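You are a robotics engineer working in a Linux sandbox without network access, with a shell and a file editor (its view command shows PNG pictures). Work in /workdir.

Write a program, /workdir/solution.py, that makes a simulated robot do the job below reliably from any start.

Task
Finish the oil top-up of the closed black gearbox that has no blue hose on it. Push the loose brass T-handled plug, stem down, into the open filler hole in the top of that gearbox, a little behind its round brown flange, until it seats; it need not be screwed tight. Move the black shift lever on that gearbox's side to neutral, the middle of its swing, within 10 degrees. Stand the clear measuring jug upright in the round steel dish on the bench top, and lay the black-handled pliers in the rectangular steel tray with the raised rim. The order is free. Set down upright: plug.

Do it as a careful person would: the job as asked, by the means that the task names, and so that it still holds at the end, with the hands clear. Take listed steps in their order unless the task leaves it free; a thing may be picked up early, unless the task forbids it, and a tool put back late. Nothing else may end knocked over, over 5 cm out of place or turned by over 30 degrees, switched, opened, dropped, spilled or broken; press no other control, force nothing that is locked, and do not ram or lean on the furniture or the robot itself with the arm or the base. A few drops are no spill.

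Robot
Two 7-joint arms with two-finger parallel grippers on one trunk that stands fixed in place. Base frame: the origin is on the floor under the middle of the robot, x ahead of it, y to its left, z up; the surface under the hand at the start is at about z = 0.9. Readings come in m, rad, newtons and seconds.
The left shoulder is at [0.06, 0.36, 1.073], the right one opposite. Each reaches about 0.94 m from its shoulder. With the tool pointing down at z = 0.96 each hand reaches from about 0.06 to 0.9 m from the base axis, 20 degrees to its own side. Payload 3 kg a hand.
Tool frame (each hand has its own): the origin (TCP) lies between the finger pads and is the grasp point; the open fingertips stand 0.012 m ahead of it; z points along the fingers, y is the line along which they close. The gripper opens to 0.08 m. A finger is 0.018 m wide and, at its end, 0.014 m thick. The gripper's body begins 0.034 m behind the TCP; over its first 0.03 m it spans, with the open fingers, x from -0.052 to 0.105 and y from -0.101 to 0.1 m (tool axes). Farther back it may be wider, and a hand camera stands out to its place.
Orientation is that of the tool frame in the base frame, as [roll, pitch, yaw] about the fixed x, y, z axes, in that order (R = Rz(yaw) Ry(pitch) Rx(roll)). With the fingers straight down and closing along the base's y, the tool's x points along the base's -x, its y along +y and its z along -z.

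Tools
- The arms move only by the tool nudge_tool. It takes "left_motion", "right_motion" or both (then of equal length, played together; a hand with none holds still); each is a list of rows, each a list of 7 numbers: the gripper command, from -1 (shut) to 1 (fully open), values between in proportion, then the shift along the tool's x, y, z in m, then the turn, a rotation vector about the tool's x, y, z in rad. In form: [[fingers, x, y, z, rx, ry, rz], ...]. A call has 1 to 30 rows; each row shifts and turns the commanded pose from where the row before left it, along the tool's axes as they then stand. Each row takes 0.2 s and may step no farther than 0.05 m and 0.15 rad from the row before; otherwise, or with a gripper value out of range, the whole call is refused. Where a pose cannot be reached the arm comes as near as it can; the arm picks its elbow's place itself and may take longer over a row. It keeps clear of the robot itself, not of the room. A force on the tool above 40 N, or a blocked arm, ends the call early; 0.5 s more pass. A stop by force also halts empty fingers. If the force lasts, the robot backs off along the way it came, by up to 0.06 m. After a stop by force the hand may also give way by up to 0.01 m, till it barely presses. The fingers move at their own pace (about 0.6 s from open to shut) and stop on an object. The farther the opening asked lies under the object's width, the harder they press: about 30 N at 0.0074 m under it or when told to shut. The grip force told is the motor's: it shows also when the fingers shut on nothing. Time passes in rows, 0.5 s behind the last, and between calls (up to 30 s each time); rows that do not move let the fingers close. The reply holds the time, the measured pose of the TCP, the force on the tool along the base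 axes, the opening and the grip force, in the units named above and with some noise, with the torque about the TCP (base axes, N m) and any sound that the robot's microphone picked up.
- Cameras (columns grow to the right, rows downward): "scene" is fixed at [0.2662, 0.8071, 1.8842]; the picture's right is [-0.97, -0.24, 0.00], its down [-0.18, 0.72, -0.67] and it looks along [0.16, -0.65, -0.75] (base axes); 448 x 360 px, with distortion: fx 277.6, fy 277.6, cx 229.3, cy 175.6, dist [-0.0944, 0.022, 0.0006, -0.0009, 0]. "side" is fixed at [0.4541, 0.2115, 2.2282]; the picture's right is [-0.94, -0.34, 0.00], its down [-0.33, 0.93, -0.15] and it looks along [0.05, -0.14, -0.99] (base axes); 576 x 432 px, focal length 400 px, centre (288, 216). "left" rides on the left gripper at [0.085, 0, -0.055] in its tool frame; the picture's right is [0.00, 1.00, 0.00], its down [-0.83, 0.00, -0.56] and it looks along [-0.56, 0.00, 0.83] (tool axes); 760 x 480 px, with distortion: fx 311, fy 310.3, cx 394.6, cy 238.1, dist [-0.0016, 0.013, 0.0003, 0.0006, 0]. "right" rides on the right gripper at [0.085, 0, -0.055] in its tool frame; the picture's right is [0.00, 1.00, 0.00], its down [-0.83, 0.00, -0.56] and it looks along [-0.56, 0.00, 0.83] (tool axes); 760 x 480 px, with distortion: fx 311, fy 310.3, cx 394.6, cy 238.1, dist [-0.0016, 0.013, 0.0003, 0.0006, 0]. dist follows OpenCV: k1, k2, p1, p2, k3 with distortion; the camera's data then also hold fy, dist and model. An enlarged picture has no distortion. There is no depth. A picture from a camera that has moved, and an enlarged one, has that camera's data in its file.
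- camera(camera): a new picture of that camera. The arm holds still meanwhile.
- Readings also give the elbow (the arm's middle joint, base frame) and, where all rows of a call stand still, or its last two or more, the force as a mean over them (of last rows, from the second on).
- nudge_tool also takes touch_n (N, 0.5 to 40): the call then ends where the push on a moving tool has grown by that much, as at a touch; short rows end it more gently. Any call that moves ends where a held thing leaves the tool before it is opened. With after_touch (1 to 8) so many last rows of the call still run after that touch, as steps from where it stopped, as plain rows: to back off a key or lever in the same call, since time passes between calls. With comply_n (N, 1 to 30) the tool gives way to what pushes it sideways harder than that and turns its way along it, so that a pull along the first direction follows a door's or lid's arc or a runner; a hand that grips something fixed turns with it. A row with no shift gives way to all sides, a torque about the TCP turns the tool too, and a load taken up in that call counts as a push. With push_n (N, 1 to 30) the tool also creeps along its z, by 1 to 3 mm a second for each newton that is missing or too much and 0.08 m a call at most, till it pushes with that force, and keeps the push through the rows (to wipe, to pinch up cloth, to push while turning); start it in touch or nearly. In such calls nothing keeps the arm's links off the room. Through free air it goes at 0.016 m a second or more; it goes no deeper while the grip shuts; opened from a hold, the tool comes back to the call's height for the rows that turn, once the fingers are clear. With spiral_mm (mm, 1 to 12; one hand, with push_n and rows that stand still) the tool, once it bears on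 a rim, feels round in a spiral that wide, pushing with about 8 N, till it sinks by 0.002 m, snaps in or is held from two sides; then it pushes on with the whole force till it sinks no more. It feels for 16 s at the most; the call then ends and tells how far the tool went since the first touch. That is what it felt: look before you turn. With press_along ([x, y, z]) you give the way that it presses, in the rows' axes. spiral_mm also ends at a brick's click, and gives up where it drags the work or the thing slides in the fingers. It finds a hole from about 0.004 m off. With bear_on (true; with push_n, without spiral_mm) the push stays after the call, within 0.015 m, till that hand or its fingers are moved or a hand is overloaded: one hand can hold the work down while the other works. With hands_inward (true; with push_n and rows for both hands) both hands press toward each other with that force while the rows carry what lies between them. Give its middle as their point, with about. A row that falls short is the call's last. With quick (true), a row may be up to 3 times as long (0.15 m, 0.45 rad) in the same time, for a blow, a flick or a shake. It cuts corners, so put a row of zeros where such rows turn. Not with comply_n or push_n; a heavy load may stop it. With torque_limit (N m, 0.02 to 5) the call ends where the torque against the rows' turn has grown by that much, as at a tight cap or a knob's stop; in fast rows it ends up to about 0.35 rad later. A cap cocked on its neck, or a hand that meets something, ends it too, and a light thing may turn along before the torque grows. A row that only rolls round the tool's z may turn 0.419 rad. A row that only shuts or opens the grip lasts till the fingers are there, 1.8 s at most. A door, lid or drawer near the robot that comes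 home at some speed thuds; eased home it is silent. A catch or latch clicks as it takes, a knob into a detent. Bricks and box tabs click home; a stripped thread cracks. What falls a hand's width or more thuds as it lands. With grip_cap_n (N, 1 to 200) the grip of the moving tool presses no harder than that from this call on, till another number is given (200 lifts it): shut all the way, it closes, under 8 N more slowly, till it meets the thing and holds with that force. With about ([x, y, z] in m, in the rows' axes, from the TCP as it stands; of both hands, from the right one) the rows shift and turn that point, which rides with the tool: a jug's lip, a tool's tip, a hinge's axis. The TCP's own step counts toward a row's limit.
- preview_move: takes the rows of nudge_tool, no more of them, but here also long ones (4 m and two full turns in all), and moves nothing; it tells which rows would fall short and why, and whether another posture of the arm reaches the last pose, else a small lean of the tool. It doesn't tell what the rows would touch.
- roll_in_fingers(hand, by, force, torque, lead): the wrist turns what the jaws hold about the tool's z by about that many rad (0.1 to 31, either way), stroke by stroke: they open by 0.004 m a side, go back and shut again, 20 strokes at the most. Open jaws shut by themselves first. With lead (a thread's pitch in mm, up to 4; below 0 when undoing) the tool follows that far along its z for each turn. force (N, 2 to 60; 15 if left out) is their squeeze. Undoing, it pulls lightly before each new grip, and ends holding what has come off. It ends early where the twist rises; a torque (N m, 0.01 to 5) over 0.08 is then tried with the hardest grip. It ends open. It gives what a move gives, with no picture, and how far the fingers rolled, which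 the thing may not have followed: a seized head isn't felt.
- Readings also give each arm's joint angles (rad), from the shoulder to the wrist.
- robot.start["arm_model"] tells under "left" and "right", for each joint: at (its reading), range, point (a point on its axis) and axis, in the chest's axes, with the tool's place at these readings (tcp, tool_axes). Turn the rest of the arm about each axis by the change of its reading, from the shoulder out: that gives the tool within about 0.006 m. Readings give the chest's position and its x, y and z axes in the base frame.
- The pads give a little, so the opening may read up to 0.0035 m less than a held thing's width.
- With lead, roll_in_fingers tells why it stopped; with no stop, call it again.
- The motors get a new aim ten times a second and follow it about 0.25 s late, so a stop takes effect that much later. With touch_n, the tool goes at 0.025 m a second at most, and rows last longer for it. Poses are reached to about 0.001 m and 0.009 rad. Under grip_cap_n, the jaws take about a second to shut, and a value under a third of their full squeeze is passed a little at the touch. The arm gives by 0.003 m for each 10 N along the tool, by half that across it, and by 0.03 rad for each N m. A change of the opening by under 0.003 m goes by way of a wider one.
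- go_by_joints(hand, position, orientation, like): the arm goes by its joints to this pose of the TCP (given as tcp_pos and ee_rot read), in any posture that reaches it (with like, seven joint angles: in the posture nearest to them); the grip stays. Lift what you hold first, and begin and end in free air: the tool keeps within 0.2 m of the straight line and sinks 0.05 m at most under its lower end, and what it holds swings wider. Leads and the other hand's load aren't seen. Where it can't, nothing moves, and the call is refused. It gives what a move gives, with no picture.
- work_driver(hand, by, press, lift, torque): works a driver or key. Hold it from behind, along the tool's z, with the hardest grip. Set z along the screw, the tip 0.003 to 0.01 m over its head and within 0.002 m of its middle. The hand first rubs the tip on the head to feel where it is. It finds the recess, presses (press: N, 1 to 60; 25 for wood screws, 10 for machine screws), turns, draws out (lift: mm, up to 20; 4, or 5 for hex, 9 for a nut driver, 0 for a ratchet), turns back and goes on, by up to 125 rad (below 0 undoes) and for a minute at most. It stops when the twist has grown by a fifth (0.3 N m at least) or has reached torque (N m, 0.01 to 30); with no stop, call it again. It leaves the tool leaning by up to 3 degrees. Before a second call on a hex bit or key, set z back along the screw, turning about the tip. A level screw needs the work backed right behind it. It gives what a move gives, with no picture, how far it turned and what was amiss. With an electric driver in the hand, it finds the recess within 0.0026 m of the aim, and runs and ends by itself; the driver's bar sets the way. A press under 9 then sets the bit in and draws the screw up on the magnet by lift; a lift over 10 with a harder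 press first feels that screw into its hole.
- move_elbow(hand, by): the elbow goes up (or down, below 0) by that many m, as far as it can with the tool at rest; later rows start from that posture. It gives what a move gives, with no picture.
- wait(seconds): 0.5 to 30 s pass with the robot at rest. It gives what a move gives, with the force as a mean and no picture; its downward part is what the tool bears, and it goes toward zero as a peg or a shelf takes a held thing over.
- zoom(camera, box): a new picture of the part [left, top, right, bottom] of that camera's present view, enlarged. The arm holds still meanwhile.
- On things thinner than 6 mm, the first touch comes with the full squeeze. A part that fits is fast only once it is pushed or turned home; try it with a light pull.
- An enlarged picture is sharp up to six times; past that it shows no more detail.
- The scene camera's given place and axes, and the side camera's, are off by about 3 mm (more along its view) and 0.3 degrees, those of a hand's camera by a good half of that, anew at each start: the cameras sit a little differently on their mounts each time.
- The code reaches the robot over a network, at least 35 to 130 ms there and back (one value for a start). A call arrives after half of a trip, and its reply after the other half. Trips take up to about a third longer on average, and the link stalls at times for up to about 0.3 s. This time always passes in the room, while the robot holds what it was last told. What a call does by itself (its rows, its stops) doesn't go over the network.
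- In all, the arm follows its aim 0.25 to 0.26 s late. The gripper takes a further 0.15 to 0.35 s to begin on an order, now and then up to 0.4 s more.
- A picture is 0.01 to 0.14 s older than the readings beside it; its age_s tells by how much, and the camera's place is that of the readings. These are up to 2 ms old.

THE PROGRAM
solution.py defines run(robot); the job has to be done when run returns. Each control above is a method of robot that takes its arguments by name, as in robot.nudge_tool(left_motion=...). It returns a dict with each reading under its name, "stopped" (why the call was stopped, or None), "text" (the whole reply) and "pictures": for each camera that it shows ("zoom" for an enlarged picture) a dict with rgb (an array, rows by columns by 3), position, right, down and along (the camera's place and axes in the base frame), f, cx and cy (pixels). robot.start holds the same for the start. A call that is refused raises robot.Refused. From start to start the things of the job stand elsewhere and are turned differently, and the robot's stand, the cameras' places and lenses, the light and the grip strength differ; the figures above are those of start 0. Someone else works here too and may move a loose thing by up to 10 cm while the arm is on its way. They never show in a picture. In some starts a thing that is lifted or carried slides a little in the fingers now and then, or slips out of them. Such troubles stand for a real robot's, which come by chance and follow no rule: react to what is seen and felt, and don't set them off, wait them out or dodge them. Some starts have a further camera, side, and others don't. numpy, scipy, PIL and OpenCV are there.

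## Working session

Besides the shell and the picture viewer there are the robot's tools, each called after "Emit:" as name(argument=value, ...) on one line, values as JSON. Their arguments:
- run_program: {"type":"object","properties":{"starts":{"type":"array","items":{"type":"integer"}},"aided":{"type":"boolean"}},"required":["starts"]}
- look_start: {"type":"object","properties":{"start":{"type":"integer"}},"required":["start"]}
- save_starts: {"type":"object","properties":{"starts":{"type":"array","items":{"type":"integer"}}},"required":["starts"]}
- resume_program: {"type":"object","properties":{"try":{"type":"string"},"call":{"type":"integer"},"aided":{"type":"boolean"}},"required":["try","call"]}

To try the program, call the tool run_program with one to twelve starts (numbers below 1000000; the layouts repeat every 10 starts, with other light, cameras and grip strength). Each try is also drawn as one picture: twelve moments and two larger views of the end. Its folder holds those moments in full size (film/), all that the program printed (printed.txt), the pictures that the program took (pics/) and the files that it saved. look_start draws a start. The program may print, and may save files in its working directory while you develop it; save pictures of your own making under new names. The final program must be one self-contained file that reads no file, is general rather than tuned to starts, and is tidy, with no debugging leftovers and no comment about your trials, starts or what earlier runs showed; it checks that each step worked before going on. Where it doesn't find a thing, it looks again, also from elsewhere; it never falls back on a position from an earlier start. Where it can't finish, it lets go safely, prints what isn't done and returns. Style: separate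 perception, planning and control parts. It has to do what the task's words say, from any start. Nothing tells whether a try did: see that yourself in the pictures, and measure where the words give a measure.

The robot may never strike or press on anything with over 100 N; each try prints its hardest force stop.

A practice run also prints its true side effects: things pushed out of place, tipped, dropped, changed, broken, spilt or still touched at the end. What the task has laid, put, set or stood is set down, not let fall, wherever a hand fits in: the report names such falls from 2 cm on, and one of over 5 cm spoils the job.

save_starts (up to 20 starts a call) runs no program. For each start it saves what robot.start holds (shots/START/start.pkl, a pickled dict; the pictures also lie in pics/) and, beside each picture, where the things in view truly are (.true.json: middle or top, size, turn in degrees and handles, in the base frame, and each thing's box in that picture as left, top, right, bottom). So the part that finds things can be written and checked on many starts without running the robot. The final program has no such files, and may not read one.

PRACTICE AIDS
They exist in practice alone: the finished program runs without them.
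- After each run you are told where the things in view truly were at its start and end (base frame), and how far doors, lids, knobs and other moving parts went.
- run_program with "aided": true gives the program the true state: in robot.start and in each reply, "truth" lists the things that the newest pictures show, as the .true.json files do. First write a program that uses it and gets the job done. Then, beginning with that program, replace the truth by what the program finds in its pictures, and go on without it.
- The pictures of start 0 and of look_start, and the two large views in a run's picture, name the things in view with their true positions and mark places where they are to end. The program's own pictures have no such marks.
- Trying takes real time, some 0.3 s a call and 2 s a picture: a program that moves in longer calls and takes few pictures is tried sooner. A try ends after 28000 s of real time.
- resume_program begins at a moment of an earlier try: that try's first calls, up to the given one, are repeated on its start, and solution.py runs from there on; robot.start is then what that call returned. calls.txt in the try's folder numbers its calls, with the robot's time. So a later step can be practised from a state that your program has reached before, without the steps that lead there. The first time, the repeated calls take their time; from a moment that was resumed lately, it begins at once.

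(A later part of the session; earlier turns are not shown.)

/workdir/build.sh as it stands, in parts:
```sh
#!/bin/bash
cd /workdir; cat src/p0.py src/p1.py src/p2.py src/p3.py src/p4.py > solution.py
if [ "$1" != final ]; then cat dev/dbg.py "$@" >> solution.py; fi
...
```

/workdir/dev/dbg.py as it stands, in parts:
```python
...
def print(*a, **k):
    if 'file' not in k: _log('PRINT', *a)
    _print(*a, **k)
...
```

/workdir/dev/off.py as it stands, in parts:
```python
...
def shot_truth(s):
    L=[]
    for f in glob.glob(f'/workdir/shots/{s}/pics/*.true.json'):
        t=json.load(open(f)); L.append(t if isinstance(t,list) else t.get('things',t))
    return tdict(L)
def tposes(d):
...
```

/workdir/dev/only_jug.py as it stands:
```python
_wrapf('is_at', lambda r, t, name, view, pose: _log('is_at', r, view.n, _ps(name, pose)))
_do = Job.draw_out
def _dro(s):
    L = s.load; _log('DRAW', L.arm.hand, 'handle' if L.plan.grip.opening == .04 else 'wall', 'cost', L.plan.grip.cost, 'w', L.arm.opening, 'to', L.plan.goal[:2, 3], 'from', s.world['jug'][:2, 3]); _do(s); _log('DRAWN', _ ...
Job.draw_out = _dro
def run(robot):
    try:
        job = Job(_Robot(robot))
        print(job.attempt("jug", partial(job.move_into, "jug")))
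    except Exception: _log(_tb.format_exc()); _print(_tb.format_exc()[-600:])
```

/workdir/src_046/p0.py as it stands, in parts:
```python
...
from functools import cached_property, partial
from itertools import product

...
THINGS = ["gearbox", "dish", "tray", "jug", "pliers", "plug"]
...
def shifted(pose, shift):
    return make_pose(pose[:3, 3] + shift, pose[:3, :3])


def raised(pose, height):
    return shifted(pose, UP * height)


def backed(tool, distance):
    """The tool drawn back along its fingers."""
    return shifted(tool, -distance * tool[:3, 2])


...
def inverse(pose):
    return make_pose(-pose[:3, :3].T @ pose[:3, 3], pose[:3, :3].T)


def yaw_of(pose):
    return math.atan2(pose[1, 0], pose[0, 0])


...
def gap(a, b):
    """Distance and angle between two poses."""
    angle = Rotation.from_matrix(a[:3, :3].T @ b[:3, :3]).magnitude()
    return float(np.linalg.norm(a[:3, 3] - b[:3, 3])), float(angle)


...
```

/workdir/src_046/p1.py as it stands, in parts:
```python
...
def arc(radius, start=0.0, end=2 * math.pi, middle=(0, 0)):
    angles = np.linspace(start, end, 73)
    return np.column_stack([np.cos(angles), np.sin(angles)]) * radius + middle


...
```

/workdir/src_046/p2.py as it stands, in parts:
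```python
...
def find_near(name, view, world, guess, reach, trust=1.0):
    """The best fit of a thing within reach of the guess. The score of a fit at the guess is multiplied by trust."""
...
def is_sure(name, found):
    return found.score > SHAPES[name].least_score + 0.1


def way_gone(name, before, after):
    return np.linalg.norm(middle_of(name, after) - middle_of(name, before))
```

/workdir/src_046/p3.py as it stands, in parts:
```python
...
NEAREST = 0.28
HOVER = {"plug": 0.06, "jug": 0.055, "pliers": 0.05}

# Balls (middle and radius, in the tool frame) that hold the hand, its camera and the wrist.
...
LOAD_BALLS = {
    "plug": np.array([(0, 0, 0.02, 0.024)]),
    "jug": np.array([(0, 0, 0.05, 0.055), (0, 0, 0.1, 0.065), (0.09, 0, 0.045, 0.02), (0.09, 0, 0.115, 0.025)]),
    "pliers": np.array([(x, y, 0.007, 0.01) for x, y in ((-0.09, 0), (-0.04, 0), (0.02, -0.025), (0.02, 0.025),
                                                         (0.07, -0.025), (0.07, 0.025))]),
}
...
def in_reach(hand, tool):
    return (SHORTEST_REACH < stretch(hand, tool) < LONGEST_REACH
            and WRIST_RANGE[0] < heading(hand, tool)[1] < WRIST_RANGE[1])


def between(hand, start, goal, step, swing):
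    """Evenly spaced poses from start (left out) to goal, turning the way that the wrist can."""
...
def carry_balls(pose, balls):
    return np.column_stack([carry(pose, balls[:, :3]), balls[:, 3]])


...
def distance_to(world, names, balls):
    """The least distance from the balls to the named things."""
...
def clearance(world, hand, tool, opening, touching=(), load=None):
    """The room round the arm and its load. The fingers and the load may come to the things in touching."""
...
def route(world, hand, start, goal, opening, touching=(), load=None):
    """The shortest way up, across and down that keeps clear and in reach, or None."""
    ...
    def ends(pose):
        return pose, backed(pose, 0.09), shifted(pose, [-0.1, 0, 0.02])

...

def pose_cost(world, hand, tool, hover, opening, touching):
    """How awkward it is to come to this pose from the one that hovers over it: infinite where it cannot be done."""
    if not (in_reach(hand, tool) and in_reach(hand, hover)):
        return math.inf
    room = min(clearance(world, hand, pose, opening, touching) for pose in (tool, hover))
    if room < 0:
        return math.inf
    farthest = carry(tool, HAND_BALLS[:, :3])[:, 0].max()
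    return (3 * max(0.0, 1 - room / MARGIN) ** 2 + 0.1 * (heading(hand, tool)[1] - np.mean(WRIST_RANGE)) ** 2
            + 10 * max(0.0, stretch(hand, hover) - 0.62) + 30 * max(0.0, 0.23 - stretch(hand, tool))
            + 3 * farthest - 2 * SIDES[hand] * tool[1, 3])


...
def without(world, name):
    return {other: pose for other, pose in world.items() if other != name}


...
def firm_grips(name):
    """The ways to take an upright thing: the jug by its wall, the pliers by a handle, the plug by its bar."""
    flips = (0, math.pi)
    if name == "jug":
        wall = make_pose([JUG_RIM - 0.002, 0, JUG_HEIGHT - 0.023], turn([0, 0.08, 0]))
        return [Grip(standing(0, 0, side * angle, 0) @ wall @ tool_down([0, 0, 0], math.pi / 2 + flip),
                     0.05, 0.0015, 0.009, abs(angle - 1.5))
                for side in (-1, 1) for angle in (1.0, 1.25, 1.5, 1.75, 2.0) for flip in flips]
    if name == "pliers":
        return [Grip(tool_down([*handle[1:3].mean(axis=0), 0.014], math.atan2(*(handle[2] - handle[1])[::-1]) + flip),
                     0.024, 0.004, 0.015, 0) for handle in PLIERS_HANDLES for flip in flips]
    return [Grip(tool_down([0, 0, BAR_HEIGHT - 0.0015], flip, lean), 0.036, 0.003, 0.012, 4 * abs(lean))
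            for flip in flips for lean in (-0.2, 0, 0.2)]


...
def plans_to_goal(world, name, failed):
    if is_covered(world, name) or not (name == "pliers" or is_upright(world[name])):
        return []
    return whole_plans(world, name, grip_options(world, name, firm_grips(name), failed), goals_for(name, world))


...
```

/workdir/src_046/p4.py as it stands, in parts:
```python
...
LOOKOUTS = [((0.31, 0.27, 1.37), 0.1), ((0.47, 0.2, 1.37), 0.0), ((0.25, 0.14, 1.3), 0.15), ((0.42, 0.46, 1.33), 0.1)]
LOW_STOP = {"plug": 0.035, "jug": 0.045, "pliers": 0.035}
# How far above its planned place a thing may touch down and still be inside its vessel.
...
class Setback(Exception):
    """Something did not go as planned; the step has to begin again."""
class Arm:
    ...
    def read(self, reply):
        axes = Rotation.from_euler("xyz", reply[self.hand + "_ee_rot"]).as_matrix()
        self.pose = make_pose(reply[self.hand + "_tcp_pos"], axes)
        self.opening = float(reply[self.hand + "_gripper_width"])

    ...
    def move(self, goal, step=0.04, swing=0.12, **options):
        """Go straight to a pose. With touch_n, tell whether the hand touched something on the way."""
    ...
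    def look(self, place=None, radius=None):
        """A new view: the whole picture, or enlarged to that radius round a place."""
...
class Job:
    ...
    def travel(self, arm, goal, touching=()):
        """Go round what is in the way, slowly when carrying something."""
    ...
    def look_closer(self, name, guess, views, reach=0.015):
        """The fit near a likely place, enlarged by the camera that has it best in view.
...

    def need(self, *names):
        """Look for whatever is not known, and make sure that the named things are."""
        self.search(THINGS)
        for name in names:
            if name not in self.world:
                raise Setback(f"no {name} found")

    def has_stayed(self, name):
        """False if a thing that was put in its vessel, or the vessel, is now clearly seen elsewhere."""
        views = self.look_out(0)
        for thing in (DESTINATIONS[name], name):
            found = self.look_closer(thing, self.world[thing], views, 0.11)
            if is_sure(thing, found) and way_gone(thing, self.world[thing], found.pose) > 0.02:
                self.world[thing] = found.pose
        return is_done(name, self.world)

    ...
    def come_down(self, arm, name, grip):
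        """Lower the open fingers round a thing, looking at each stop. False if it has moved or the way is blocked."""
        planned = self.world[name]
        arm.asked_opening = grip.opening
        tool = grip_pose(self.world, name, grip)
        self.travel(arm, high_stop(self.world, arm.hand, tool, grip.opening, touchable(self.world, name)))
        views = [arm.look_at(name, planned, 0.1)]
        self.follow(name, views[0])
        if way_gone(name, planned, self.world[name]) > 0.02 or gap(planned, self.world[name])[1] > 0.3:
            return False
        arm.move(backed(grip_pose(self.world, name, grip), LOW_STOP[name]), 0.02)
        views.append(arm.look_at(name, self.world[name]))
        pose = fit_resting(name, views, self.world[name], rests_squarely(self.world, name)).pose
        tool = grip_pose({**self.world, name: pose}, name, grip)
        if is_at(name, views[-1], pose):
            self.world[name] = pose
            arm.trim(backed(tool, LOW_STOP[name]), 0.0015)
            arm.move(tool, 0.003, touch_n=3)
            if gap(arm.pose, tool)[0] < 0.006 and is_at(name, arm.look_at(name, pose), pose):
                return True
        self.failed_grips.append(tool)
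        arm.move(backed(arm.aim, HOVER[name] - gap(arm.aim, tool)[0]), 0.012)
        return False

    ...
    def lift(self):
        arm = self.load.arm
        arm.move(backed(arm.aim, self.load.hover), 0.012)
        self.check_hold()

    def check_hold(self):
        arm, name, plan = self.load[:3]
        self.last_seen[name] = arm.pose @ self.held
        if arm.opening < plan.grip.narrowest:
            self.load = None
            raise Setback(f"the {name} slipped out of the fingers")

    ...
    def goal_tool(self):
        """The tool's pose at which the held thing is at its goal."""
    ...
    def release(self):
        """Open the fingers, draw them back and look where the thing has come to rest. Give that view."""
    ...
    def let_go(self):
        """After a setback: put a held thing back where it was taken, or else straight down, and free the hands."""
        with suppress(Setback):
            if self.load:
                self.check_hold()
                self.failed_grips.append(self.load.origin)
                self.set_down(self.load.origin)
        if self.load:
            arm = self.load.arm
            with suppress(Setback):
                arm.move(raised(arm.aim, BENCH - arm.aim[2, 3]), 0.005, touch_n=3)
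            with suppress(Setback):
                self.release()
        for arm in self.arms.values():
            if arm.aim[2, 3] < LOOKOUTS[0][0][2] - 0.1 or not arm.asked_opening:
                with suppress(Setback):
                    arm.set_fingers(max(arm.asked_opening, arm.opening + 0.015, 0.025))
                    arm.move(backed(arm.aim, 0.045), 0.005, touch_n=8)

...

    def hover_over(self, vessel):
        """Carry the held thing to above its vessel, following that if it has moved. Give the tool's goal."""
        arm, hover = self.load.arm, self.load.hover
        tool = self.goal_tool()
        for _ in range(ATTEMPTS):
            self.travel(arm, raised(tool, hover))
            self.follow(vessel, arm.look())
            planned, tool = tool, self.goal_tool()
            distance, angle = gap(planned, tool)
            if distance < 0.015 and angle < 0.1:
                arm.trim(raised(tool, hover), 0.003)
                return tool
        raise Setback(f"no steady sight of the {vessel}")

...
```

```bash
cd /workdir && cp -r src src_before_low && python - <<'E'
import re
def sub(f, a, b):
    s = open(f).read(); assert s.count(a) == 1, (f, a, s.count(a)); open(f, 'w').write(s.replace(a, b))
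sub('src/p0.py', 'from itertools import product', 'from itertools import product, takewhile')
sub('src/p3.py', 'HOVER = {"plug": 0.06, "jug": 0.055, "pliers": 0.05}\n',
    'HOVER = {"plug": 0.06, "jug": 0.042, "pliers": 0.05}\n'
    '# The jug is carried so low that it stays standing if it slips, and is raised only beside the dish.\n'
    'LOW_CARRY = 0.028\n')
sub('src/p3.py', '''    "jug": np.array([(0, 0, 0.05, 0.055), (0, 0, 0.1, 0.065), (0.09, 0, 0.045, 0.02), (0.09, 0, 0.115, 0.025)]),
''', '''    "jug": np.array([(0, 0, 0.055, 0.055), (0, 0, 0.1, 0.065), (0.09, 0, 0.045, 0.02), (0.09, 0, 0.115, 0.025),
                     *((x, y, 0.012, 0.012) for x, y in arc(0.039)[:-1:6])]),
''')
sub('src/p3.py', 'JUG_HEIGHT - 0.023]', 'JUG_HEIGHT - 0.029]')
sub('src/p3.py', '''def pose_cost(world''', '''def beside_dish(world, hand, start, goal, load):
    """How far the tool gets towards its goal on the level of start, before its load comes to the dish or another thing."""
    def is_free(tool):
        return (in_reach(hand, tool) and clearance(world, hand, tool, 0, load=load) > 0.012
                and distance_to(world, ["dish"], carry_balls(tool, load)) > 0.018)

    level = raised(goal, start[2, 3] - goal[2, 3])
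    return [start, *takewhile(is_free, between(hand, start, level, 0.004, 0.03))][-1]


def pose_cost(world''')
sub('src/p4.py', '"jug": 0.045, "pliers": 0.035}', '"jug": 0.051, "pliers": 0.035}')
sub('src/p4.py', 'HOVER[name] - gap(arm.aim, tool)[0]', 'LOW_STOP[name] + 0.015 - gap(arm.aim, tool)[0]')
sub('src/p4.py', 'backed(arm.aim, 0.045), 0.005, touch_n=8', 'backed(arm.aim, 0.055), 0.005, touch_n=8')
E
cat > dev/lc1.py <<'E'
exec(open('dev/off.py').read())
for s in range(10):
    W=tposes(shot_truth(s)); 
    if len(W)<6: print(s,'missing',set(THINGS)-set(W))
    P=plans_to_goal(W,'jug',[])
    if not P: print(s,'no plan'); continue
    p=P[0]; take=W['jug']@p.grip.tool; put=p.goal@p.grip.tool; start=backed(take,LOW_CARRY); held=inverse(p.grip.tool)
    load=carry_balls(held,LOAD_BALLS['jug']); O=without(W,'jug')
    t=time.time(); stop=beside_dish(O,p.hand,start,put,load); t=time.time()-t
    way=route(O,p.hand,raised(stop,-0.014),raised(put,HOVER['jug']),0.003,(),load)
    j=lambda T:(T@held)[:3,3].round(3)
    print(s,p.hand[0],round(p.cost,1),'jug',W['jug'][:2,3].round(2),'dish',W['dish'][:2,3].round(2),'turn',round(np.degrees(gap(take,put)[1])),'low %.3f'%np.linalg.norm(j(stop)-j(start)),'left %.3f'%np.linalg.norm((j(stop)-j(put))[:2]),'turnleft',round(np.degrees(gap(stop,put)[1])),'hop',None if way is None else [j(w)[2] for w in way],'%.1fs'%t, {k:W[k][:2,3].round(2).tolist() for k in ('plug','gearbox') if k in W})
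E
python dev/lc1.py
```

```text
0 r 2.3 jug [ 0.41 -0.17] dish [ 0.61 -0.37] turn 6 low 0.117 left 0.168 turnleft 4 hop [np.float64(0.956), np.float64(0.956)] 0.0s {'plug': [0.44, 0.15], 'gearbox': [0.62, 0.05]}
1 r 2.2 jug [ 0.27 -0.11] dish [ 0.62 -0.31] turn 45 low 0.246 left 0.161 turnleft 18 hop [np.float64(0.956), np.float64(0.956)] 0.0s {'plug': [0.39, 0.1], 'gearbox': [0.57, -0.0]}
2 r 3.4 jug [ 0.34 -0.19] dish [ 0.67 -0.24] turn 127 low 0.198 left 0.144 turnleft 64 hop [np.float64(0.956), np.float64(0.956)] 0.0s {'plug': [0.44, 0.2], 'gearbox': [0.62, 0.1]}
3 r 2.5 jug [ 0.37 -0.33] dish [ 0.62 -0.46] turn 64 low 0.132 left 0.156 turnleft 36 hop [np.float64(0.956), np.float64(0.956)] 0.0s {'plug': [0.44, 0.0], 'gearbox': [0.62, -0.1]}
4 r 3.0 jug [ 0.28 -0.18] dish [ 0.55 -0.3 ] turn 138 low 0.148 left 0.150 turnleft 85 hop [np.float64(0.956), np.float64(0.956)] 0.0s {'plug': [0.39, 0.15], 'gearbox': [0.57, 0.05]}
5 r 3.0 jug [ 0.44 -0.14] dish [ 0.66 -0.19] turn 37 low 0.088 left 0.144 turnleft 23 hop [np.float64(0.956), np.float64(0.956)] 0.0s {'plug': [0.44, 0.2], 'gearbox': [0.62, 0.1]}
6 r 2.0 jug [ 0.34 -0.19] dish [ 0.53 -0.35] turn 44 low 0.082 left 0.166 turnleft 30 hop [np.float64(0.956), np.float64(0.956)] 0.0s {'plug': [0.39, 0.15], 'gearbox': [0.57, 0.05]}
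7 r 2.6 jug [ 0.44 -0.17] dish [ 0.65 -0.41] turn 58 low 0.000 left 0.322 turnleft 58 hop [np.float64(0.956), np.float64(0.976), np.float64(0.956)] 0.0s {'plug': [0.44, 0.0], 'gearbox': [0.62, -0.1]}
8 r 2.3 jug [ 0.33 -0.19] dish [ 0.62 -0.23] turn 4 low 0.152 left 0.140 turnleft 2 hop [np.float64(0.956), np.float64(0.956)] 0.0s {'plug': [0.39, 0.2], 'gearbox': [0.57, 0.1]}
9 r 2.5 jug [ 0.4 -0.1] dish [ 0.6  -0.23] turn 2 low 0.076 left 0.165 turnleft 1 hop [np.float64(0.956), np.float64(0.956)] 0.0s {'plug': [0.44, 0.2], 'gearbox': [0.62, 0.1]}
```

```bash
cd /workdir && python - <<'E'
s=open('src/p3.py').read()
a=s.index('def beside_dish'); b=s.index('def pose_cost')
s=s[:a]+'''def beside_dish(world, hand, start, goal, load):
    """The last pose on a low way to the goal at which the load is still clear of the dish."""
    way = route(world, hand, start, raised(goal, start[2, 3] - goal[2, 3]), 0, ["dish"], load) or []
    tools = (tool for a, b in zip([start] + way, way) for tool in between(hand, a, b, 0.004, 0.03))
    return [start, *takewhile(lambda tool: distance_to(world, ["dish"], carry_balls(tool, load)) > 0.018, tools)][-1]


'''+s[b:]
open('src/p3.py','w').write(s)
E
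cat > dev/lc1.py <<'E'
exec(open('dev/off.py').read())
rng=np.random.default_rng(0)
def case(s,W,verbose):
    P=plans_to_goal(W,'jug',[])
    if not P: return 'noplan'
    p=P[0]; take=W['jug']@p.grip.tool; put=p.goal@p.grip.tool; start=backed(take,LOW_CARRY); held=inverse(p.grip.tool)
    load=carry_balls(held,LOAD_BALLS['jug']); O=without(W,'jug')
    t=time.time(); stop=beside_dish(O,p.hand,start,put,load); t=time.time()-t
    low=route(O,p.hand,start,stop,0.003,['dish'],load)
    way=route(O,p.hand,raised(stop,-0.014),raised(put,HOVER['jug']),0.003,(),load)
    j=lambda T:(T@held)[:3,3].round(3)
    bad= low is None or way is None or max([j(w)[2] for w in low]+[0])>0.936 or max(j(w)[2] for w in way)>0.96 or np.linalg.norm((j(stop)-j(put))[:2])>0.2
    if verbose or bad: print(s,p.hand[0],round(p.cost,1),'jug',W['jug'][:2,3].round(2),round(np.degrees(yaw_of(W['jug']))),'dish',W['dish'][:2,3].round(2),'turn',round(np.degrees(gap(take,put)[1])),'low',None if low is None else [j(w).tolist() for w in low],'left %.3f'%np.linalg.norm((j(stop)-j(put))[:2]),'hop',None if way is None else [float(j(w)[2]) for w in way],'%.1fs'%t)
    return 'bad' if bad else 'ok'
from collections import Counter
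C=Counter()
for s in range(10):
    W=tposes(shot_truth(s)); case(s,W,True)
for s in range(10):
    W=tposes(shot_truth(s))
    for k in range(8):
        a=rng.uniform(0,6.28); V=dict(W,jug=shifted(W['jug'],[0.09*np.cos(a),0.09*np.sin(a),0]))
        if distance_to(V,['gearbox','dish'],carry_balls(V['jug'],LOAD_BALLS['jug']))<0 or V['jug'][0,3]<0.25: continue
        C[case(s,V,False)]+=1
print(C)
E
python dev/lc1.py
```

```text
0 r 2.3 jug [ 0.41 -0.17] -129 dish [ 0.61 -0.37] turn 6 low [[0.492, -0.249, 0.928]] left 0.168 hop [0.956, 0.956] 0.0s
1 r 2.2 jug [ 0.27 -0.11] -90 dish [ 0.62 -0.31] turn 45 low [[0.479, -0.251, 0.928]] left 0.154 hop [0.956, 0.956] 0.0s
2 r 3.4 jug [ 0.34 -0.19] -8 dish [ 0.67 -0.24] turn 127 low [[0.533, -0.207, 0.928]] left 0.144 hop [0.956, 0.956] 0.0s
3 r 2.5 jug [ 0.37 -0.33] 71 dish [ 0.62 -0.46] turn 64 low [[0.485, -0.387, 0.928]] left 0.156 hop [0.956, 0.956] 0.0s
4 r 3.0 jug [ 0.28 -0.18] -3 dish [ 0.55 -0.3 ] turn 138 low [[0.41, -0.243, 0.928]] left 0.150 hop [0.956, 0.956] 0.0s
5 r 3.0 jug [ 0.44 -0.14] 98 dish [ 0.66 -0.19] turn 37 low [[0.525, -0.163, 0.928]] left 0.143 hop [0.956, 0.956] 0.0s
6 r 2.0 jug [ 0.34 -0.19] -91 dish [ 0.53 -0.35] turn 44 low [[0.401, -0.243, 0.928]] left 0.166 hop [0.956, 0.956] 0.0s
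7 r 2.6 jug [ 0.44 -0.17] -77 dish [ 0.65 -0.41] turn 58 low [[0.419, -0.311, 0.948], [0.519, -0.311, 0.928]] left 0.166 hop [0.956, 0.956] 0.1s
8 r 2.3 jug [ 0.33 -0.19] 169 dish [ 0.62 -0.23] turn 4 low [[0.483, -0.208, 0.928]] left 0.140 hop [0.956, 0.956] 0.0s
9 r 2.5 jug [ 0.4 -0.1] 137 dish [ 0.6  -0.23] turn 2 low [[0.46, -0.143, 0.928]] left 0.165 hop [0.956, 0.956] 0.0s
1 r 2.5 jug [ 0.36 -0.11] -90 dish [ 0.62 -0.31] turn 45 low [[0.358, -0.106, 0.948], [0.435, -0.314, 0.948], [0.485, -0.314, 0.948]] left 0.135 hop [0.956, 0.956] 0.0s
1 r 2.5 jug [ 0.36 -0.09] -90 dish [ 0.62 -0.31] turn 45 low [[0.356, -0.089, 0.948], [0.388, -0.314, 0.968], [0.488, -0.314, 0.948]] left 0.132 hop [0.956, 0.956] 0.0s
1 r 2.5 jug [ 0.31 -0.03] -90 dish [ 0.62 -0.31] turn 45 low [[0.308, -0.027, 0.948], [0.435, -0.314, 0.948], [0.485, -0.314, 0.948]] left 0.135 hop [0.956, 0.956] 0.0s
4 r 3.1 jug [ 0.34 -0.11] -3 dish [ 0.55 -0.3 ] turn 132 low [[0.416, -0.149, 0.928]] left 0.200 hop [0.956, 0.956] 0.0s
7 r 2.4 jug [ 0.37 -0.12] -77 dish [ 0.65 -0.41] turn 58 low [[0.364, -0.117, 0.948], [0.469, -0.411, 0.948], [0.519, -0.411, 0.948]] left 0.132 hop [0.956, 0.956] 0.1s
Counter({'ok': 63, 'bad': 5, 'noplan': 3})
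```

```bash
cd /workdir && python - <<'E'
def sub(f, a, b):
    s = open(f).read(); assert s.count(a) == 1, (f, a, s.count(a)); open(f, 'w').write(s.replace(a, b))
sub('src/p3.py', 'shifted(pose, [-0.1, 0, 0.02])', 'shifted(pose, [-0.1, 0, 0.02 if load is None else 0])')
E
python dev/lc1.py
```

```text
0 r 2.3 jug [ 0.41 -0.17] -129 dish [ 0.61 -0.37] turn 6 low [[0.492, -0.249, 0.928]] left 0.168 hop [0.956, 0.956] 0.0s
1 r 2.2 jug [ 0.27 -0.11] -90 dish [ 0.62 -0.31] turn 45 low [[0.479, -0.251, 0.928]] left 0.154 hop [0.956, 0.956] 0.0s
2 r 3.4 jug [ 0.34 -0.19] -8 dish [ 0.67 -0.24] turn 127 low [[0.533, -0.207, 0.928]] left 0.144 hop [0.956, 0.956] 0.0s
3 r 2.5 jug [ 0.37 -0.33] 71 dish [ 0.62 -0.46] turn 64 low [[0.485, -0.387, 0.928]] left 0.156 hop [0.956, 0.956] 0.0s
4 r 3.0 jug [ 0.28 -0.18] -3 dish [ 0.55 -0.3 ] turn 138 low [[0.41, -0.243, 0.928]] left 0.150 hop [0.956, 0.956] 0.0s
5 r 3.0 jug [ 0.44 -0.14] 98 dish [ 0.66 -0.19] turn 37 low [[0.525, -0.163, 0.928]] left 0.143 hop [0.956, 0.956] 0.0s
6 r 2.0 jug [ 0.34 -0.19] -91 dish [ 0.53 -0.35] turn 44 low [[0.401, -0.243, 0.928]] left 0.166 hop [0.956, 0.956] 0.0s
7 r 2.6 jug [ 0.44 -0.17] -77 dish [ 0.65 -0.41] turn 58 low [[0.419, -0.311, 0.928], [0.519, -0.311, 0.928]] left 0.166 hop [0.956, 0.956] 0.1s
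8 r 2.3 jug [ 0.33 -0.19] 169 dish [ 0.62 -0.23] turn 4 low [[0.483, -0.208, 0.928]] left 0.140 hop [0.956, 0.956] 0.0s
9 r 2.5 jug [ 0.4 -0.1] 137 dish [ 0.6  -0.23] turn 2 low [[0.46, -0.143, 0.928]] left 0.165 hop [0.956, 0.956] 0.0s
4 r 3.1 jug [ 0.34 -0.11] -3 dish [ 0.55 -0.3 ] turn 132 low [[0.416, -0.149, 0.928]] left 0.200 hop [0.956, 0.956] 0.0s
Counter({'ok': 67, 'noplan': 3, 'bad': 1})
```

```bash
cd /workdir && python - <<'E'
def sub(f, a, b):
    s = open(f).read(); assert s.count(a) == 1, (f, a, s.count(a)); open(f, 'w').write(s.replace(a, b))
sub('src/p4.py', '''    def need(self, *names):''', '''    def note_if_moved(self, name, found):
        if is_sure(name, found) and way_gone(name, self.world[name], found.pose) > 0.02:
            self.world[name] = found.pose

    def need(self, *names):''')
sub('src/p4.py', '''            found = self.look_closer(thing, self.world[thing], views, 0.11)
            if is_sure(thing, found) and way_gone(thing, self.world[thing], found.pose) > 0.02:
                self.world[thing] = found.pose
''', '''            self.note_if_moved(thing, self.look_closer(thing, self.world[thing], views, 0.11))
''')
sub('src/p4.py', '''    def hover_over(self, vessel):''', '''    def carry_low(self):
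        """Carry the jug just over the bench to beside the dish. There, feel whether it has slid down to the bench."""
        arm = self.load.arm
        arm.move(backed(arm.aim, LOW_CARRY), 0.012)
        self.check_hold()
        self.note_if_moved("dish", find_near("dish", arm.look(), self.world, self.world["dish"], 0.12))
        self.travel(arm, beside_dish(without(self.world, "jug"), arm.hand, arm.aim, self.goal_tool(),
                                     carry_balls(self.held, LOAD_BALLS["jug"])), ["dish"])
        if arm.move(raised(arm.aim, -LOW_CARRY / 2), 0.005, touch_n=3):
            self.release()
            raise Setback("the jug slid down in the fingers")

    def hover_over(self, vessel):''')
sub('src/p4.py', '''        arm = self.load.arm
        self.lift()
        tool = self.hover_over(vessel)
''', '''        arm = self.load.arm
        if name == "jug":
            self.carry_low()
        else:
            self.lift()
        tool = self.hover_over(vessel)
''')
E
./build.sh dev/only_jug.py
```

```text
(no output)
```

Emit:
run_program(starts=[115,126,133,147,167], aided=true)

```text
start 115: the program ran to its end; ended at 88 s after 69 calls; force stops 0; side effects: none; picture: runs/054_start115/film.png
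truly, at the start (base frame, m): oil filler plug middle [0.44, 0.2, 0.918], turned -90.0 degrees; bolted gearbox middle [0.686, 0.08, 1.065], turned 90.0 degrees; bolted shift lever middle [0.615, -0.017, 1.171], turned to 31.9 degrees (shut -32.0, open 32.0); measuring jug middle [0.44, -0.122, 0.972], turned 98.0 degrees; parts dish top [0.665, -0.194, 0.914], turned -163.0 degrees; circlip pliers middle [0.571, 0.419, 0.905], turned -90.0 degrees; drying tray top [0.41, 0.505, 0.901], turned 96.0 degrees; inner mounting bolt middle [0.7, -0.107, 1.148], turned to 0.0 degrees (shut 0.0, open 14283.0); bolted output coupling middle [0.52, 0.06, 1.112], turned to 0.0 degrees (shut 0.0, open 360.0); bolt shank middle [0.7, -0.07, 1.148], slid to 0.0 (shut 0.0, open 0.063); outer mounting bolt middle [0.7, 0.283, 1.149], turned to 0.0 degrees (shut 0.0, open 9474.0); bolt shank middle [0.7, 0.257, 1.149], slid to 0.0 (shut 0.0, open 0.042)
truly, at the end (base frame, m): oil filler plug middle [0.44, 0.2, 0.918], turned -90.0 degrees; bolted gearbox middle [0.686, 0.08, 1.065], turned 90.0 degrees; bolted shift lever middle [0.615, -0.017, 1.171], turned to 31.9 degrees (shut -32.0, open 32.0); measuring jug middle [0.655, -0.182, 0.986], turned 137.0 degrees; parts dish top [0.665, -0.194, 0.914], turned -163.0 degrees; circlip pliers middle [0.571, 0.419, 0.905], turned -90.0 degrees; drying tray top [0.41, 0.505, 0.901], turned 96.0 degrees; inner mounting bolt middle [0.7, -0.107, 1.148], turned to 0.0 degrees (shut 0.0, open 14283.0); bolt shank middle [0.7, -0.07, 1.148], slid to 0.0 (shut 0.0, open 0.063); steel parts dish middle [0.665, -0.194, 0.921], turned -163.0 degrees; bolted output coupling middle [0.52, 0.06, 1.112], turned to 0.0 degrees (shut 0.0,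 open 360.0); steel tongs middle [0.416, -0.436, 0.908], turned -90.0 degrees; bolted input shaft middle [0.846, 0.06, 1.112], turned to 0.0 degrees (shut 0.0, open 360.0); outer mounting bolt middle [0.7, 0.283, 1.149], turned to 0.0 degrees (shut 0.0, open 9474.0); bolt shank middle [0.7, 0.257, 1.149], slid to 0.0 (shut 0.0, open 0.042); heater dial middle [0.505, -0.568, 0.936], turned to 0.0 degrees (shut 0.0, open 90.0)
truly, parts that move: bolted shift lever turns from -32 (shut) to 32 (open) degrees: 31.9 at the start, 31.9 to 31.9 on the way, 31.9 at the end; inner mounting bolt turns from 0 (shut) to 14283 (open) degrees: 0 at the start, 0 to 0 on the way, 0 at the end; bolted output coupling turns from 0 (shut) to 360 (open) degrees: 0 at the start, 0 to 0 on the way, 0 at the end; bolt shank slides from 0 (shut) to 63 (open) mm: 0 at the start, 0 to 0 on the way, 0 at the end; outer mounting bolt turns from 0 (shut) to 9474 (open) degrees: 0 at the start, 0 to 0 on the way, 0 at the end; bolt shank slides from 0 (shut) to 42 (open) mm: 0 at the start, 0 to 0 on the way, 0 at the end; heater dial turns from 0 (shut) to 90 (open) degrees: 0 at the start, 0 to 0 on the way, 0 at the end; pliers handle turns from 0 (shut) to 14 (open) degrees: -0 at the start, -0 to -0 on the way, -0 at the end
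True

start 126: the program ran to its end; ended at 94 s after 72 calls; force stops 0; side effects: none; picture: runs/054_start126/film.png
truly, at the start (base frame, m): oil filler plug middle [0.39, 0.15, 0.918], turned -90.0 degrees; bolted gearbox middle [0.636, 0.03, 1.065], turned 90.0 degrees; bolted shift lever middle [0.565, -0.068, 1.171], turned to 31.9 degrees (shut -32.0, open 32.0); measuring jug middle [0.338, -0.207, 0.972], turned -91.0 degrees; parts dish top [0.53, -0.348, 0.914], turned 157.0 degrees; circlip pliers middle [0.522, 0.369, 0.905], turned -90.0 degrees; drying tray top [0.345, 0.454, 0.901], turned 89.0 degrees; bolted output coupling middle [0.47, 0.01, 1.112], turned to 0.0 degrees (shut 0.0, open 360.0); bolt shank middle [0.65, -0.12, 1.148], slid to 0.0 (shut 0.0, open 0.063); inner mounting bolt middle [0.65, -0.157, 1.148], turned to 0.0 degrees (shut 0.0, open 14283.0); bolt shank middle [0.65, 0.207, 1.149], slid to 0.0 (shut 0.0, open 0.042); outer mounting bolt middle [0.65, 0.233, 1.149], turned to 0.0 degrees (shut 0.0, open 9474.0)
truly, at the end (base frame, m): oil filler plug middle [0.39, 0.15, 0.918], turned -90.0 degrees; bolted gearbox middle [0.636, 0.03, 1.065], turned 90.0 degrees; bolted shift lever middle [0.565, -0.068, 1.171], turned to 31.9 degrees (shut -32.0, open 32.0); measuring jug middle [0.517, -0.358, 0.986], turned -137.0 degrees; parts dish top [0.53, -0.348, 0.914], turned 157.0 degrees; circlip pliers middle [0.522, 0.369, 0.905], turned -90.0 degrees; drying tray top [0.345, 0.454, 0.901], turned 89.0 degrees; inner mounting bolt middle [0.65, -0.157, 1.148], turned to 0.0 degrees (shut 0.0, open 14283.0); steel parts dish middle [0.53, -0.348, 0.921], turned 157.0 degrees; bolt shank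 middle [0.65, -0.12, 1.148], slid to 0.0 (shut 0.0, open 0.063); steel tongs middle [0.365, -0.486, 0.908], turned -90.0 degrees; bolted output coupling middle [0.47, 0.01, 1.112], turned to 0.0 degrees (shut 0.0, open 360.0); outer mounting bolt middle [0.65, 0.233, 1.149], turned to 0.0 degrees (shut 0.0, open 9474.0); heater dial middle [0.455, -0.618, 0.936], turned to 0.0 degrees (shut 0.0, open 90.0); bolt shank middle [0.65, 0.207, 1.149], slid to 0.0 (shut 0.0, open 0.042); clutch spring middle [0.796, 0.413, 1.174], turned -82.0 degrees
truly, parts that move: bolted shift lever turns from -32 (shut) to 32 (open) degrees: 31.9 at the start, 31.9 to 31.9 on the way, 31.9 at the end; bolted output coupling turns from 0 (shut) to 360 (open) degrees: 0 at the start, 0 to 0 on the way, 0 at the end; bolt shank slides from 0 (shut) to 63 (open) mm: 0 at the start, 0 to 0 on the way, 0 at the end; inner mounting bolt turns from 0 (shut) to 14283 (open) degrees: 0 at the start, 0 to 0 on the way, 0 at the end; bolt shank slides from 0 (shut) to 42 (open) mm: 0 at the start, 0 to 0 on the way, 0 at the end; outer mounting bolt turns from 0 (shut) to 9474 (open) degrees: 0 at the start, 0 to 0 on the way, 0 at the end; pliers handle turns from 0 (shut) to 14 (open) degrees: -0 at the start, -0 to -0 on the way, -0 at the end; spanners drawer slides from 0 (shut) to 400 (open) mm: 0 at the start, 0 to 0 on the way, 0 at the end
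jug: the jug slid down in the fingers
True

start 133: the program ran to its end; ended at 54 s after 42 calls; force stops 0; side effects: none; picture: runs/054_start133/film.png
truly, at the start (base frame, m): oil filler plug middle [0.44, 0.0, 0.918], turned -90.0 degrees; bolted gearbox middle [0.686, -0.12, 1.065], turned 90.0 degrees; bolted shift lever middle [0.615, -0.218, 1.171], turned to 31.9 degrees (shut -32.0, open 32.0); measuring jug middle [0.372, -0.318, 0.972], turned 71.0 degrees; parts dish top [0.623, -0.459, 0.914], turned -153.0 degrees; circlip pliers middle [0.572, 0.219, 0.905], turned -90.0 degrees; drying tray top [0.42, 0.194, 0.901], turned -83.0 degrees; bolted output coupling middle [0.52, -0.14, 1.112], turned to 0.0 degrees (shut 0.0, open 360.0); outer mounting bolt middle [0.7, 0.083, 1.149], turned to 0.0 degrees (shut 0.0, open 9474.0); bolt shank middle [0.7, 0.056, 1.149], slid to 0.0 (shut 0.0, open 0.042); bolt shank middle [0.7, -0.27, 1.148], slid to 0.0 (shut 0.0, open 0.063); inner mounting bolt middle [0.7, -0.307, 1.148], turned to 0.0 degrees (shut 0.0, open 14283.0)
truly, at the end (base frame, m): oil filler plug middle [0.44, 0.0, 0.918], turned -90.0 degrees; bolted gearbox middle [0.686, -0.12, 1.065], turned 90.0 degrees; bolted shift lever middle [0.615, -0.218, 1.171], turned to 31.9 degrees (shut -32.0, open 32.0); measuring jug middle [0.613, -0.45, 0.986], turned 134.0 degrees; parts dish top [0.623, -0.459, 0.914], turned -153.0 degrees; circlip pliers middle [0.572, 0.219, 0.905], turned -90.0 degrees; drying tray top [0.42, 0.194, 0.901], turned -83.0 degrees; inner mounting bolt middle [0.7, -0.307, 1.148], turned to 0.0 degrees (shut 0.0, open 14283.0); steel parts dish middle [0.623, -0.459, 0.921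], turned -153.0 degrees; bolt shank middle [0.7, -0.27, 1.148], slid to 0.0 (shut 0.0, open 0.063); steel tongs middle [0.415, -0.636, 0.908], turned -90.0 degrees; heater dial middle [0.505, -0.768, 0.936], turned to 0.0 degrees (shut 0.0, open 90.0); bolted output coupling middle [0.52, -0.14, 1.112], turned to 0.0 degrees (shut 0.0, open 360.0)
truly, parts that move: bolted shift lever turns from -32 (shut) to 32 (open) degrees: 31.9 at the start, 31.9 to 31.9 on the way, 31.9 at the end; bolted output coupling turns from 0 (shut) to 360 (open) degrees: 0 at the start, 0 to 0 on the way, 0 at the end; outer mounting bolt turns from 0 (shut) to 9474 (open) degrees: 0 at the start, 0 to 0 on the way, 0 at the end; bolt shank slides from 0 (shut) to 42 (open) mm: 0 at the start, 0 to 0 on the way, 0 at the end; bolt shank slides from 0 (shut) to 63 (open) mm: 0 at the start, 0 to 0 on the way, 0 at the end; inner mounting bolt turns from 0 (shut) to 14283 (open) degrees: 0 at the start, 0 to 0 on the way, 0 at the end; spanners drawer slides from 0 (shut) to 400 (open) mm: 0 at the start, 0 to 0 on the way, 0 at the end; bearings drawer slides from 0 (shut) to 400 (open) mm: 0 at the start, 0 to 0 on the way, 0 at the end
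True

start 147: the program ran to its end; ended at 106 s after 81 calls; force stops 1, the hardest at 40 N; side effects: none; picture: runs/054_start147/film.png
truly, at the start (base frame, m): oil filler plug middle [0.44, 0.0, 0.918], turned -90.0 degrees; bolted gearbox middle [0.686, -0.12, 1.065], turned 90.0 degrees; bolted shift lever middle [0.615, -0.218, 1.171], turned to 31.9 degrees (shut -32.0, open 32.0); measuring jug middle [0.444, -0.181, 0.972], turned -77.0 degrees; parts dish top [0.651, -0.411, 0.914], turned 127.0 degrees; circlip pliers middle [0.572, 0.219, 0.905], turned -90.0 degrees; drying tray top [0.383, 0.43, 0.901], turned 116.0 degrees; bolted output coupling middle [0.52, -0.14, 1.112], turned to 0.0 degrees (shut 0.0, open 360.0); bolt shank middle [0.7, -0.27, 1.148], slid to 0.0 (shut 0.0, open 0.063); inner mounting bolt middle [0.7, -0.307, 1.148], turned to 0.0 degrees (shut 0.0, open 14283.0)
truly, at the end (base frame, m): oil filler plug middle [0.44, 0.0, 0.918], turned -90.0 degrees; bolted gearbox middle [0.686, -0.12, 1.065], turned 90.0 degrees; bolted shift lever middle [0.615, -0.218, 1.171], turned to 31.9 degrees (shut -32.0, open 32.0); measuring jug middle [0.637, -0.423, 0.986], turned -136.0 degrees; parts dish top [0.651, -0.411, 0.914], turned 127.0 degrees; circlip pliers middle [0.572, 0.219, 0.905], turned -90.0 degrees; drying tray top [0.383, 0.43, 0.901], turned 116.0 degrees; inner mounting bolt middle [0.7, -0.307, 1.148], turned to 0.0 degrees (shut 0.0, open 14283.0); bolt shank middle [0.7, -0.27, 1.148], slid to 0.0 (shut 0.0, open 0.063); steel parts dish middle [0.651, -0.411, 0.921], turned 127.0 degrees; bolted output coupling middle [0.52, -0.14, 1.112], turned to 0.0 degrees (shut 0.0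, open 360.0); bolted input shaft middle [0.846, -0.14, 1.112], turned to 0.0 degrees (shut 0.0, open 360.0); steel tongs middle [0.415, -0.636, 0.908], turned -90.0 degrees; bolt shank middle [0.7, 0.056, 1.149], slid to 0.0 (shut 0.0, open 0.042); spanners drawer middle [0.459, -0.3, 0.74], slid to 0.0 (shut 0.0, open 0.4); drying tray middle [0.383, 0.43, 0.909], turned 116.0 degrees
truly, parts that move: bolted shift lever turns from -32 (shut) to 32 (open) degrees: 31.9 at the start, 31.9 to 31.9 on the way, 31.9 at the end; bolted output coupling turns from 0 (shut) to 360 (open) degrees: 0 at the start, 0 to 0 on the way, 0 at the end; bolt shank slides from 0 (shut) to 63 (open) mm: 0 at the start, 0 to 0 on the way, 0 at the end; inner mounting bolt turns from 0 (shut) to 14283 (open) degrees: 0 at the start, 0 to 0 on the way, 0 at the end; bolt shank slides from 0 (shut) to 42 (open) mm: 0 at the start, 0 to 0 on the way, 0 at the end; outer mounting bolt turns from 0 (shut) to 9474 (open) degrees: 0 at the start, 0 to 0 on the way, 0 at the end; spanners drawer slides from 0 (shut) to 400 (open) mm: 0 at the start, 0 to 0 on the way, 0 at the end; bearings drawer slides from 0 (shut) to 400 (open) mm: 0 at the start, 0 to 0 on the way, 0 at the end
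jug: stopped in row 4 (right hand): the force on the tool passed its limit at 40 N (the readings are from after the stop); the commanded pose is now the measured one
True

start 167: the program ran to its end; ended at 60 s after 44 calls; force stops 0; side effects: none; picture: runs/054_start167/film.png
truly, at the start (base frame, m): oil filler plug middle [0.44, 0.0, 0.918], turned -90.0 degrees; bolted gearbox middle [0.686, -0.12, 1.065], turned 90.0 degrees; bolted shift lever middle [0.615, -0.217, 1.171], turned to 31.9 degrees (shut -32.0, open 32.0); measuring jug middle [0.444, -0.181, 0.972], turned -77.0 degrees; parts dish top [0.651, -0.411, 0.914], turned 127.0 degrees; circlip pliers middle [0.571, 0.219, 0.905], turned -90.0 degrees; drying tray top [0.383, 0.43, 0.901], turned 116.0 degrees; bolted output coupling middle [0.52, -0.14, 1.112], turned to 0.0 degrees (shut 0.0, open 360.0); outer mounting bolt middle [0.7, 0.083, 1.149], turned to 0.0 degrees (shut 0.0, open 9474.0); bolt shank middle [0.7, 0.057, 1.149], slid to 0.0 (shut 0.0, open 0.042)
truly, at the end (base frame, m): oil filler plug middle [0.44, 0.0, 0.918], turned -90.0 degrees; bolted gearbox middle [0.686, -0.12, 1.065], turned 90.0 degrees; bolted shift lever middle [0.615, -0.217, 1.171], turned to 31.9 degrees (shut -32.0, open 32.0); measuring jug middle [0.637, -0.425, 0.986], turned -140.0 degrees; parts dish top [0.651, -0.411, 0.914], turned 127.0 degrees; circlip pliers middle [0.571, 0.219, 0.905], turned -90.0 degrees; drying tray top [0.383, 0.43, 0.901], turned 116.0 degrees; inner mounting bolt middle [0.7, -0.307, 1.148], turned to 0.0 degrees (shut 0.0, open 14283.0); bolt shank middle [0.7, -0.27, 1.148], slid to 0.0 (shut 0.0, open 0.063); steel parts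 dish middle [0.651, -0.411, 0.921], turned 127.0 degrees; bolted output coupling middle [0.52, -0.14, 1.112], turned to 0.0 degrees (shut 0.0, open 360.0); bolted input shaft middle [0.846, -0.14, 1.112], turned to 0.0 degrees (shut 0.0, open 360.0); steel tongs middle [0.416, -0.636, 0.908], turned -90.0 degrees; spanners drawer middle [0.46, -0.3, 0.74], slid to 0.0 (shut 0.0, open 0.4); drying tray middle [0.383, 0.43, 0.909], turned 116.0 degrees; bolt shank middle [0.7, 0.057, 1.149], slid to 0.0 (shut 0.0, open 0.042)
truly, parts that move: bolted shift lever turns from -32 (shut) to 32 (open) degrees: 31.9 at the start, 31.9 to 31.9 on the way, 31.9 at the end; bolted output coupling turns from 0 (shut) to 360 (open) degrees: 0 at the start, 0 to 0 on the way, 0 at the end; outer mounting bolt turns from 0 (shut) to 9474 (open) degrees: 0 at the start, 0 to 0 on the way, 0 at the end; bolt shank slides from 0 (shut) to 42 (open) mm: 0 at the start, 0 to 0 on the way, 0 at the end; bolt shank slides from 0 (shut) to 63 (open) mm: 0 at the start, 0 to 0 on the way, 0 at the end; inner mounting bolt turns from 0 (shut) to 14283 (open) degrees: 0 at the start, 0 to 0 on the way, 0 at the end; spanners drawer slides from 0 (shut) to 400 (open) mm: 0 at the start, 0 to 0 on the way, 0 at the end; bearings drawer slides from 0 (shut) to 400 (open) mm: 0 at the start, 0 to 0 on the way, 0 at the end
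True
```

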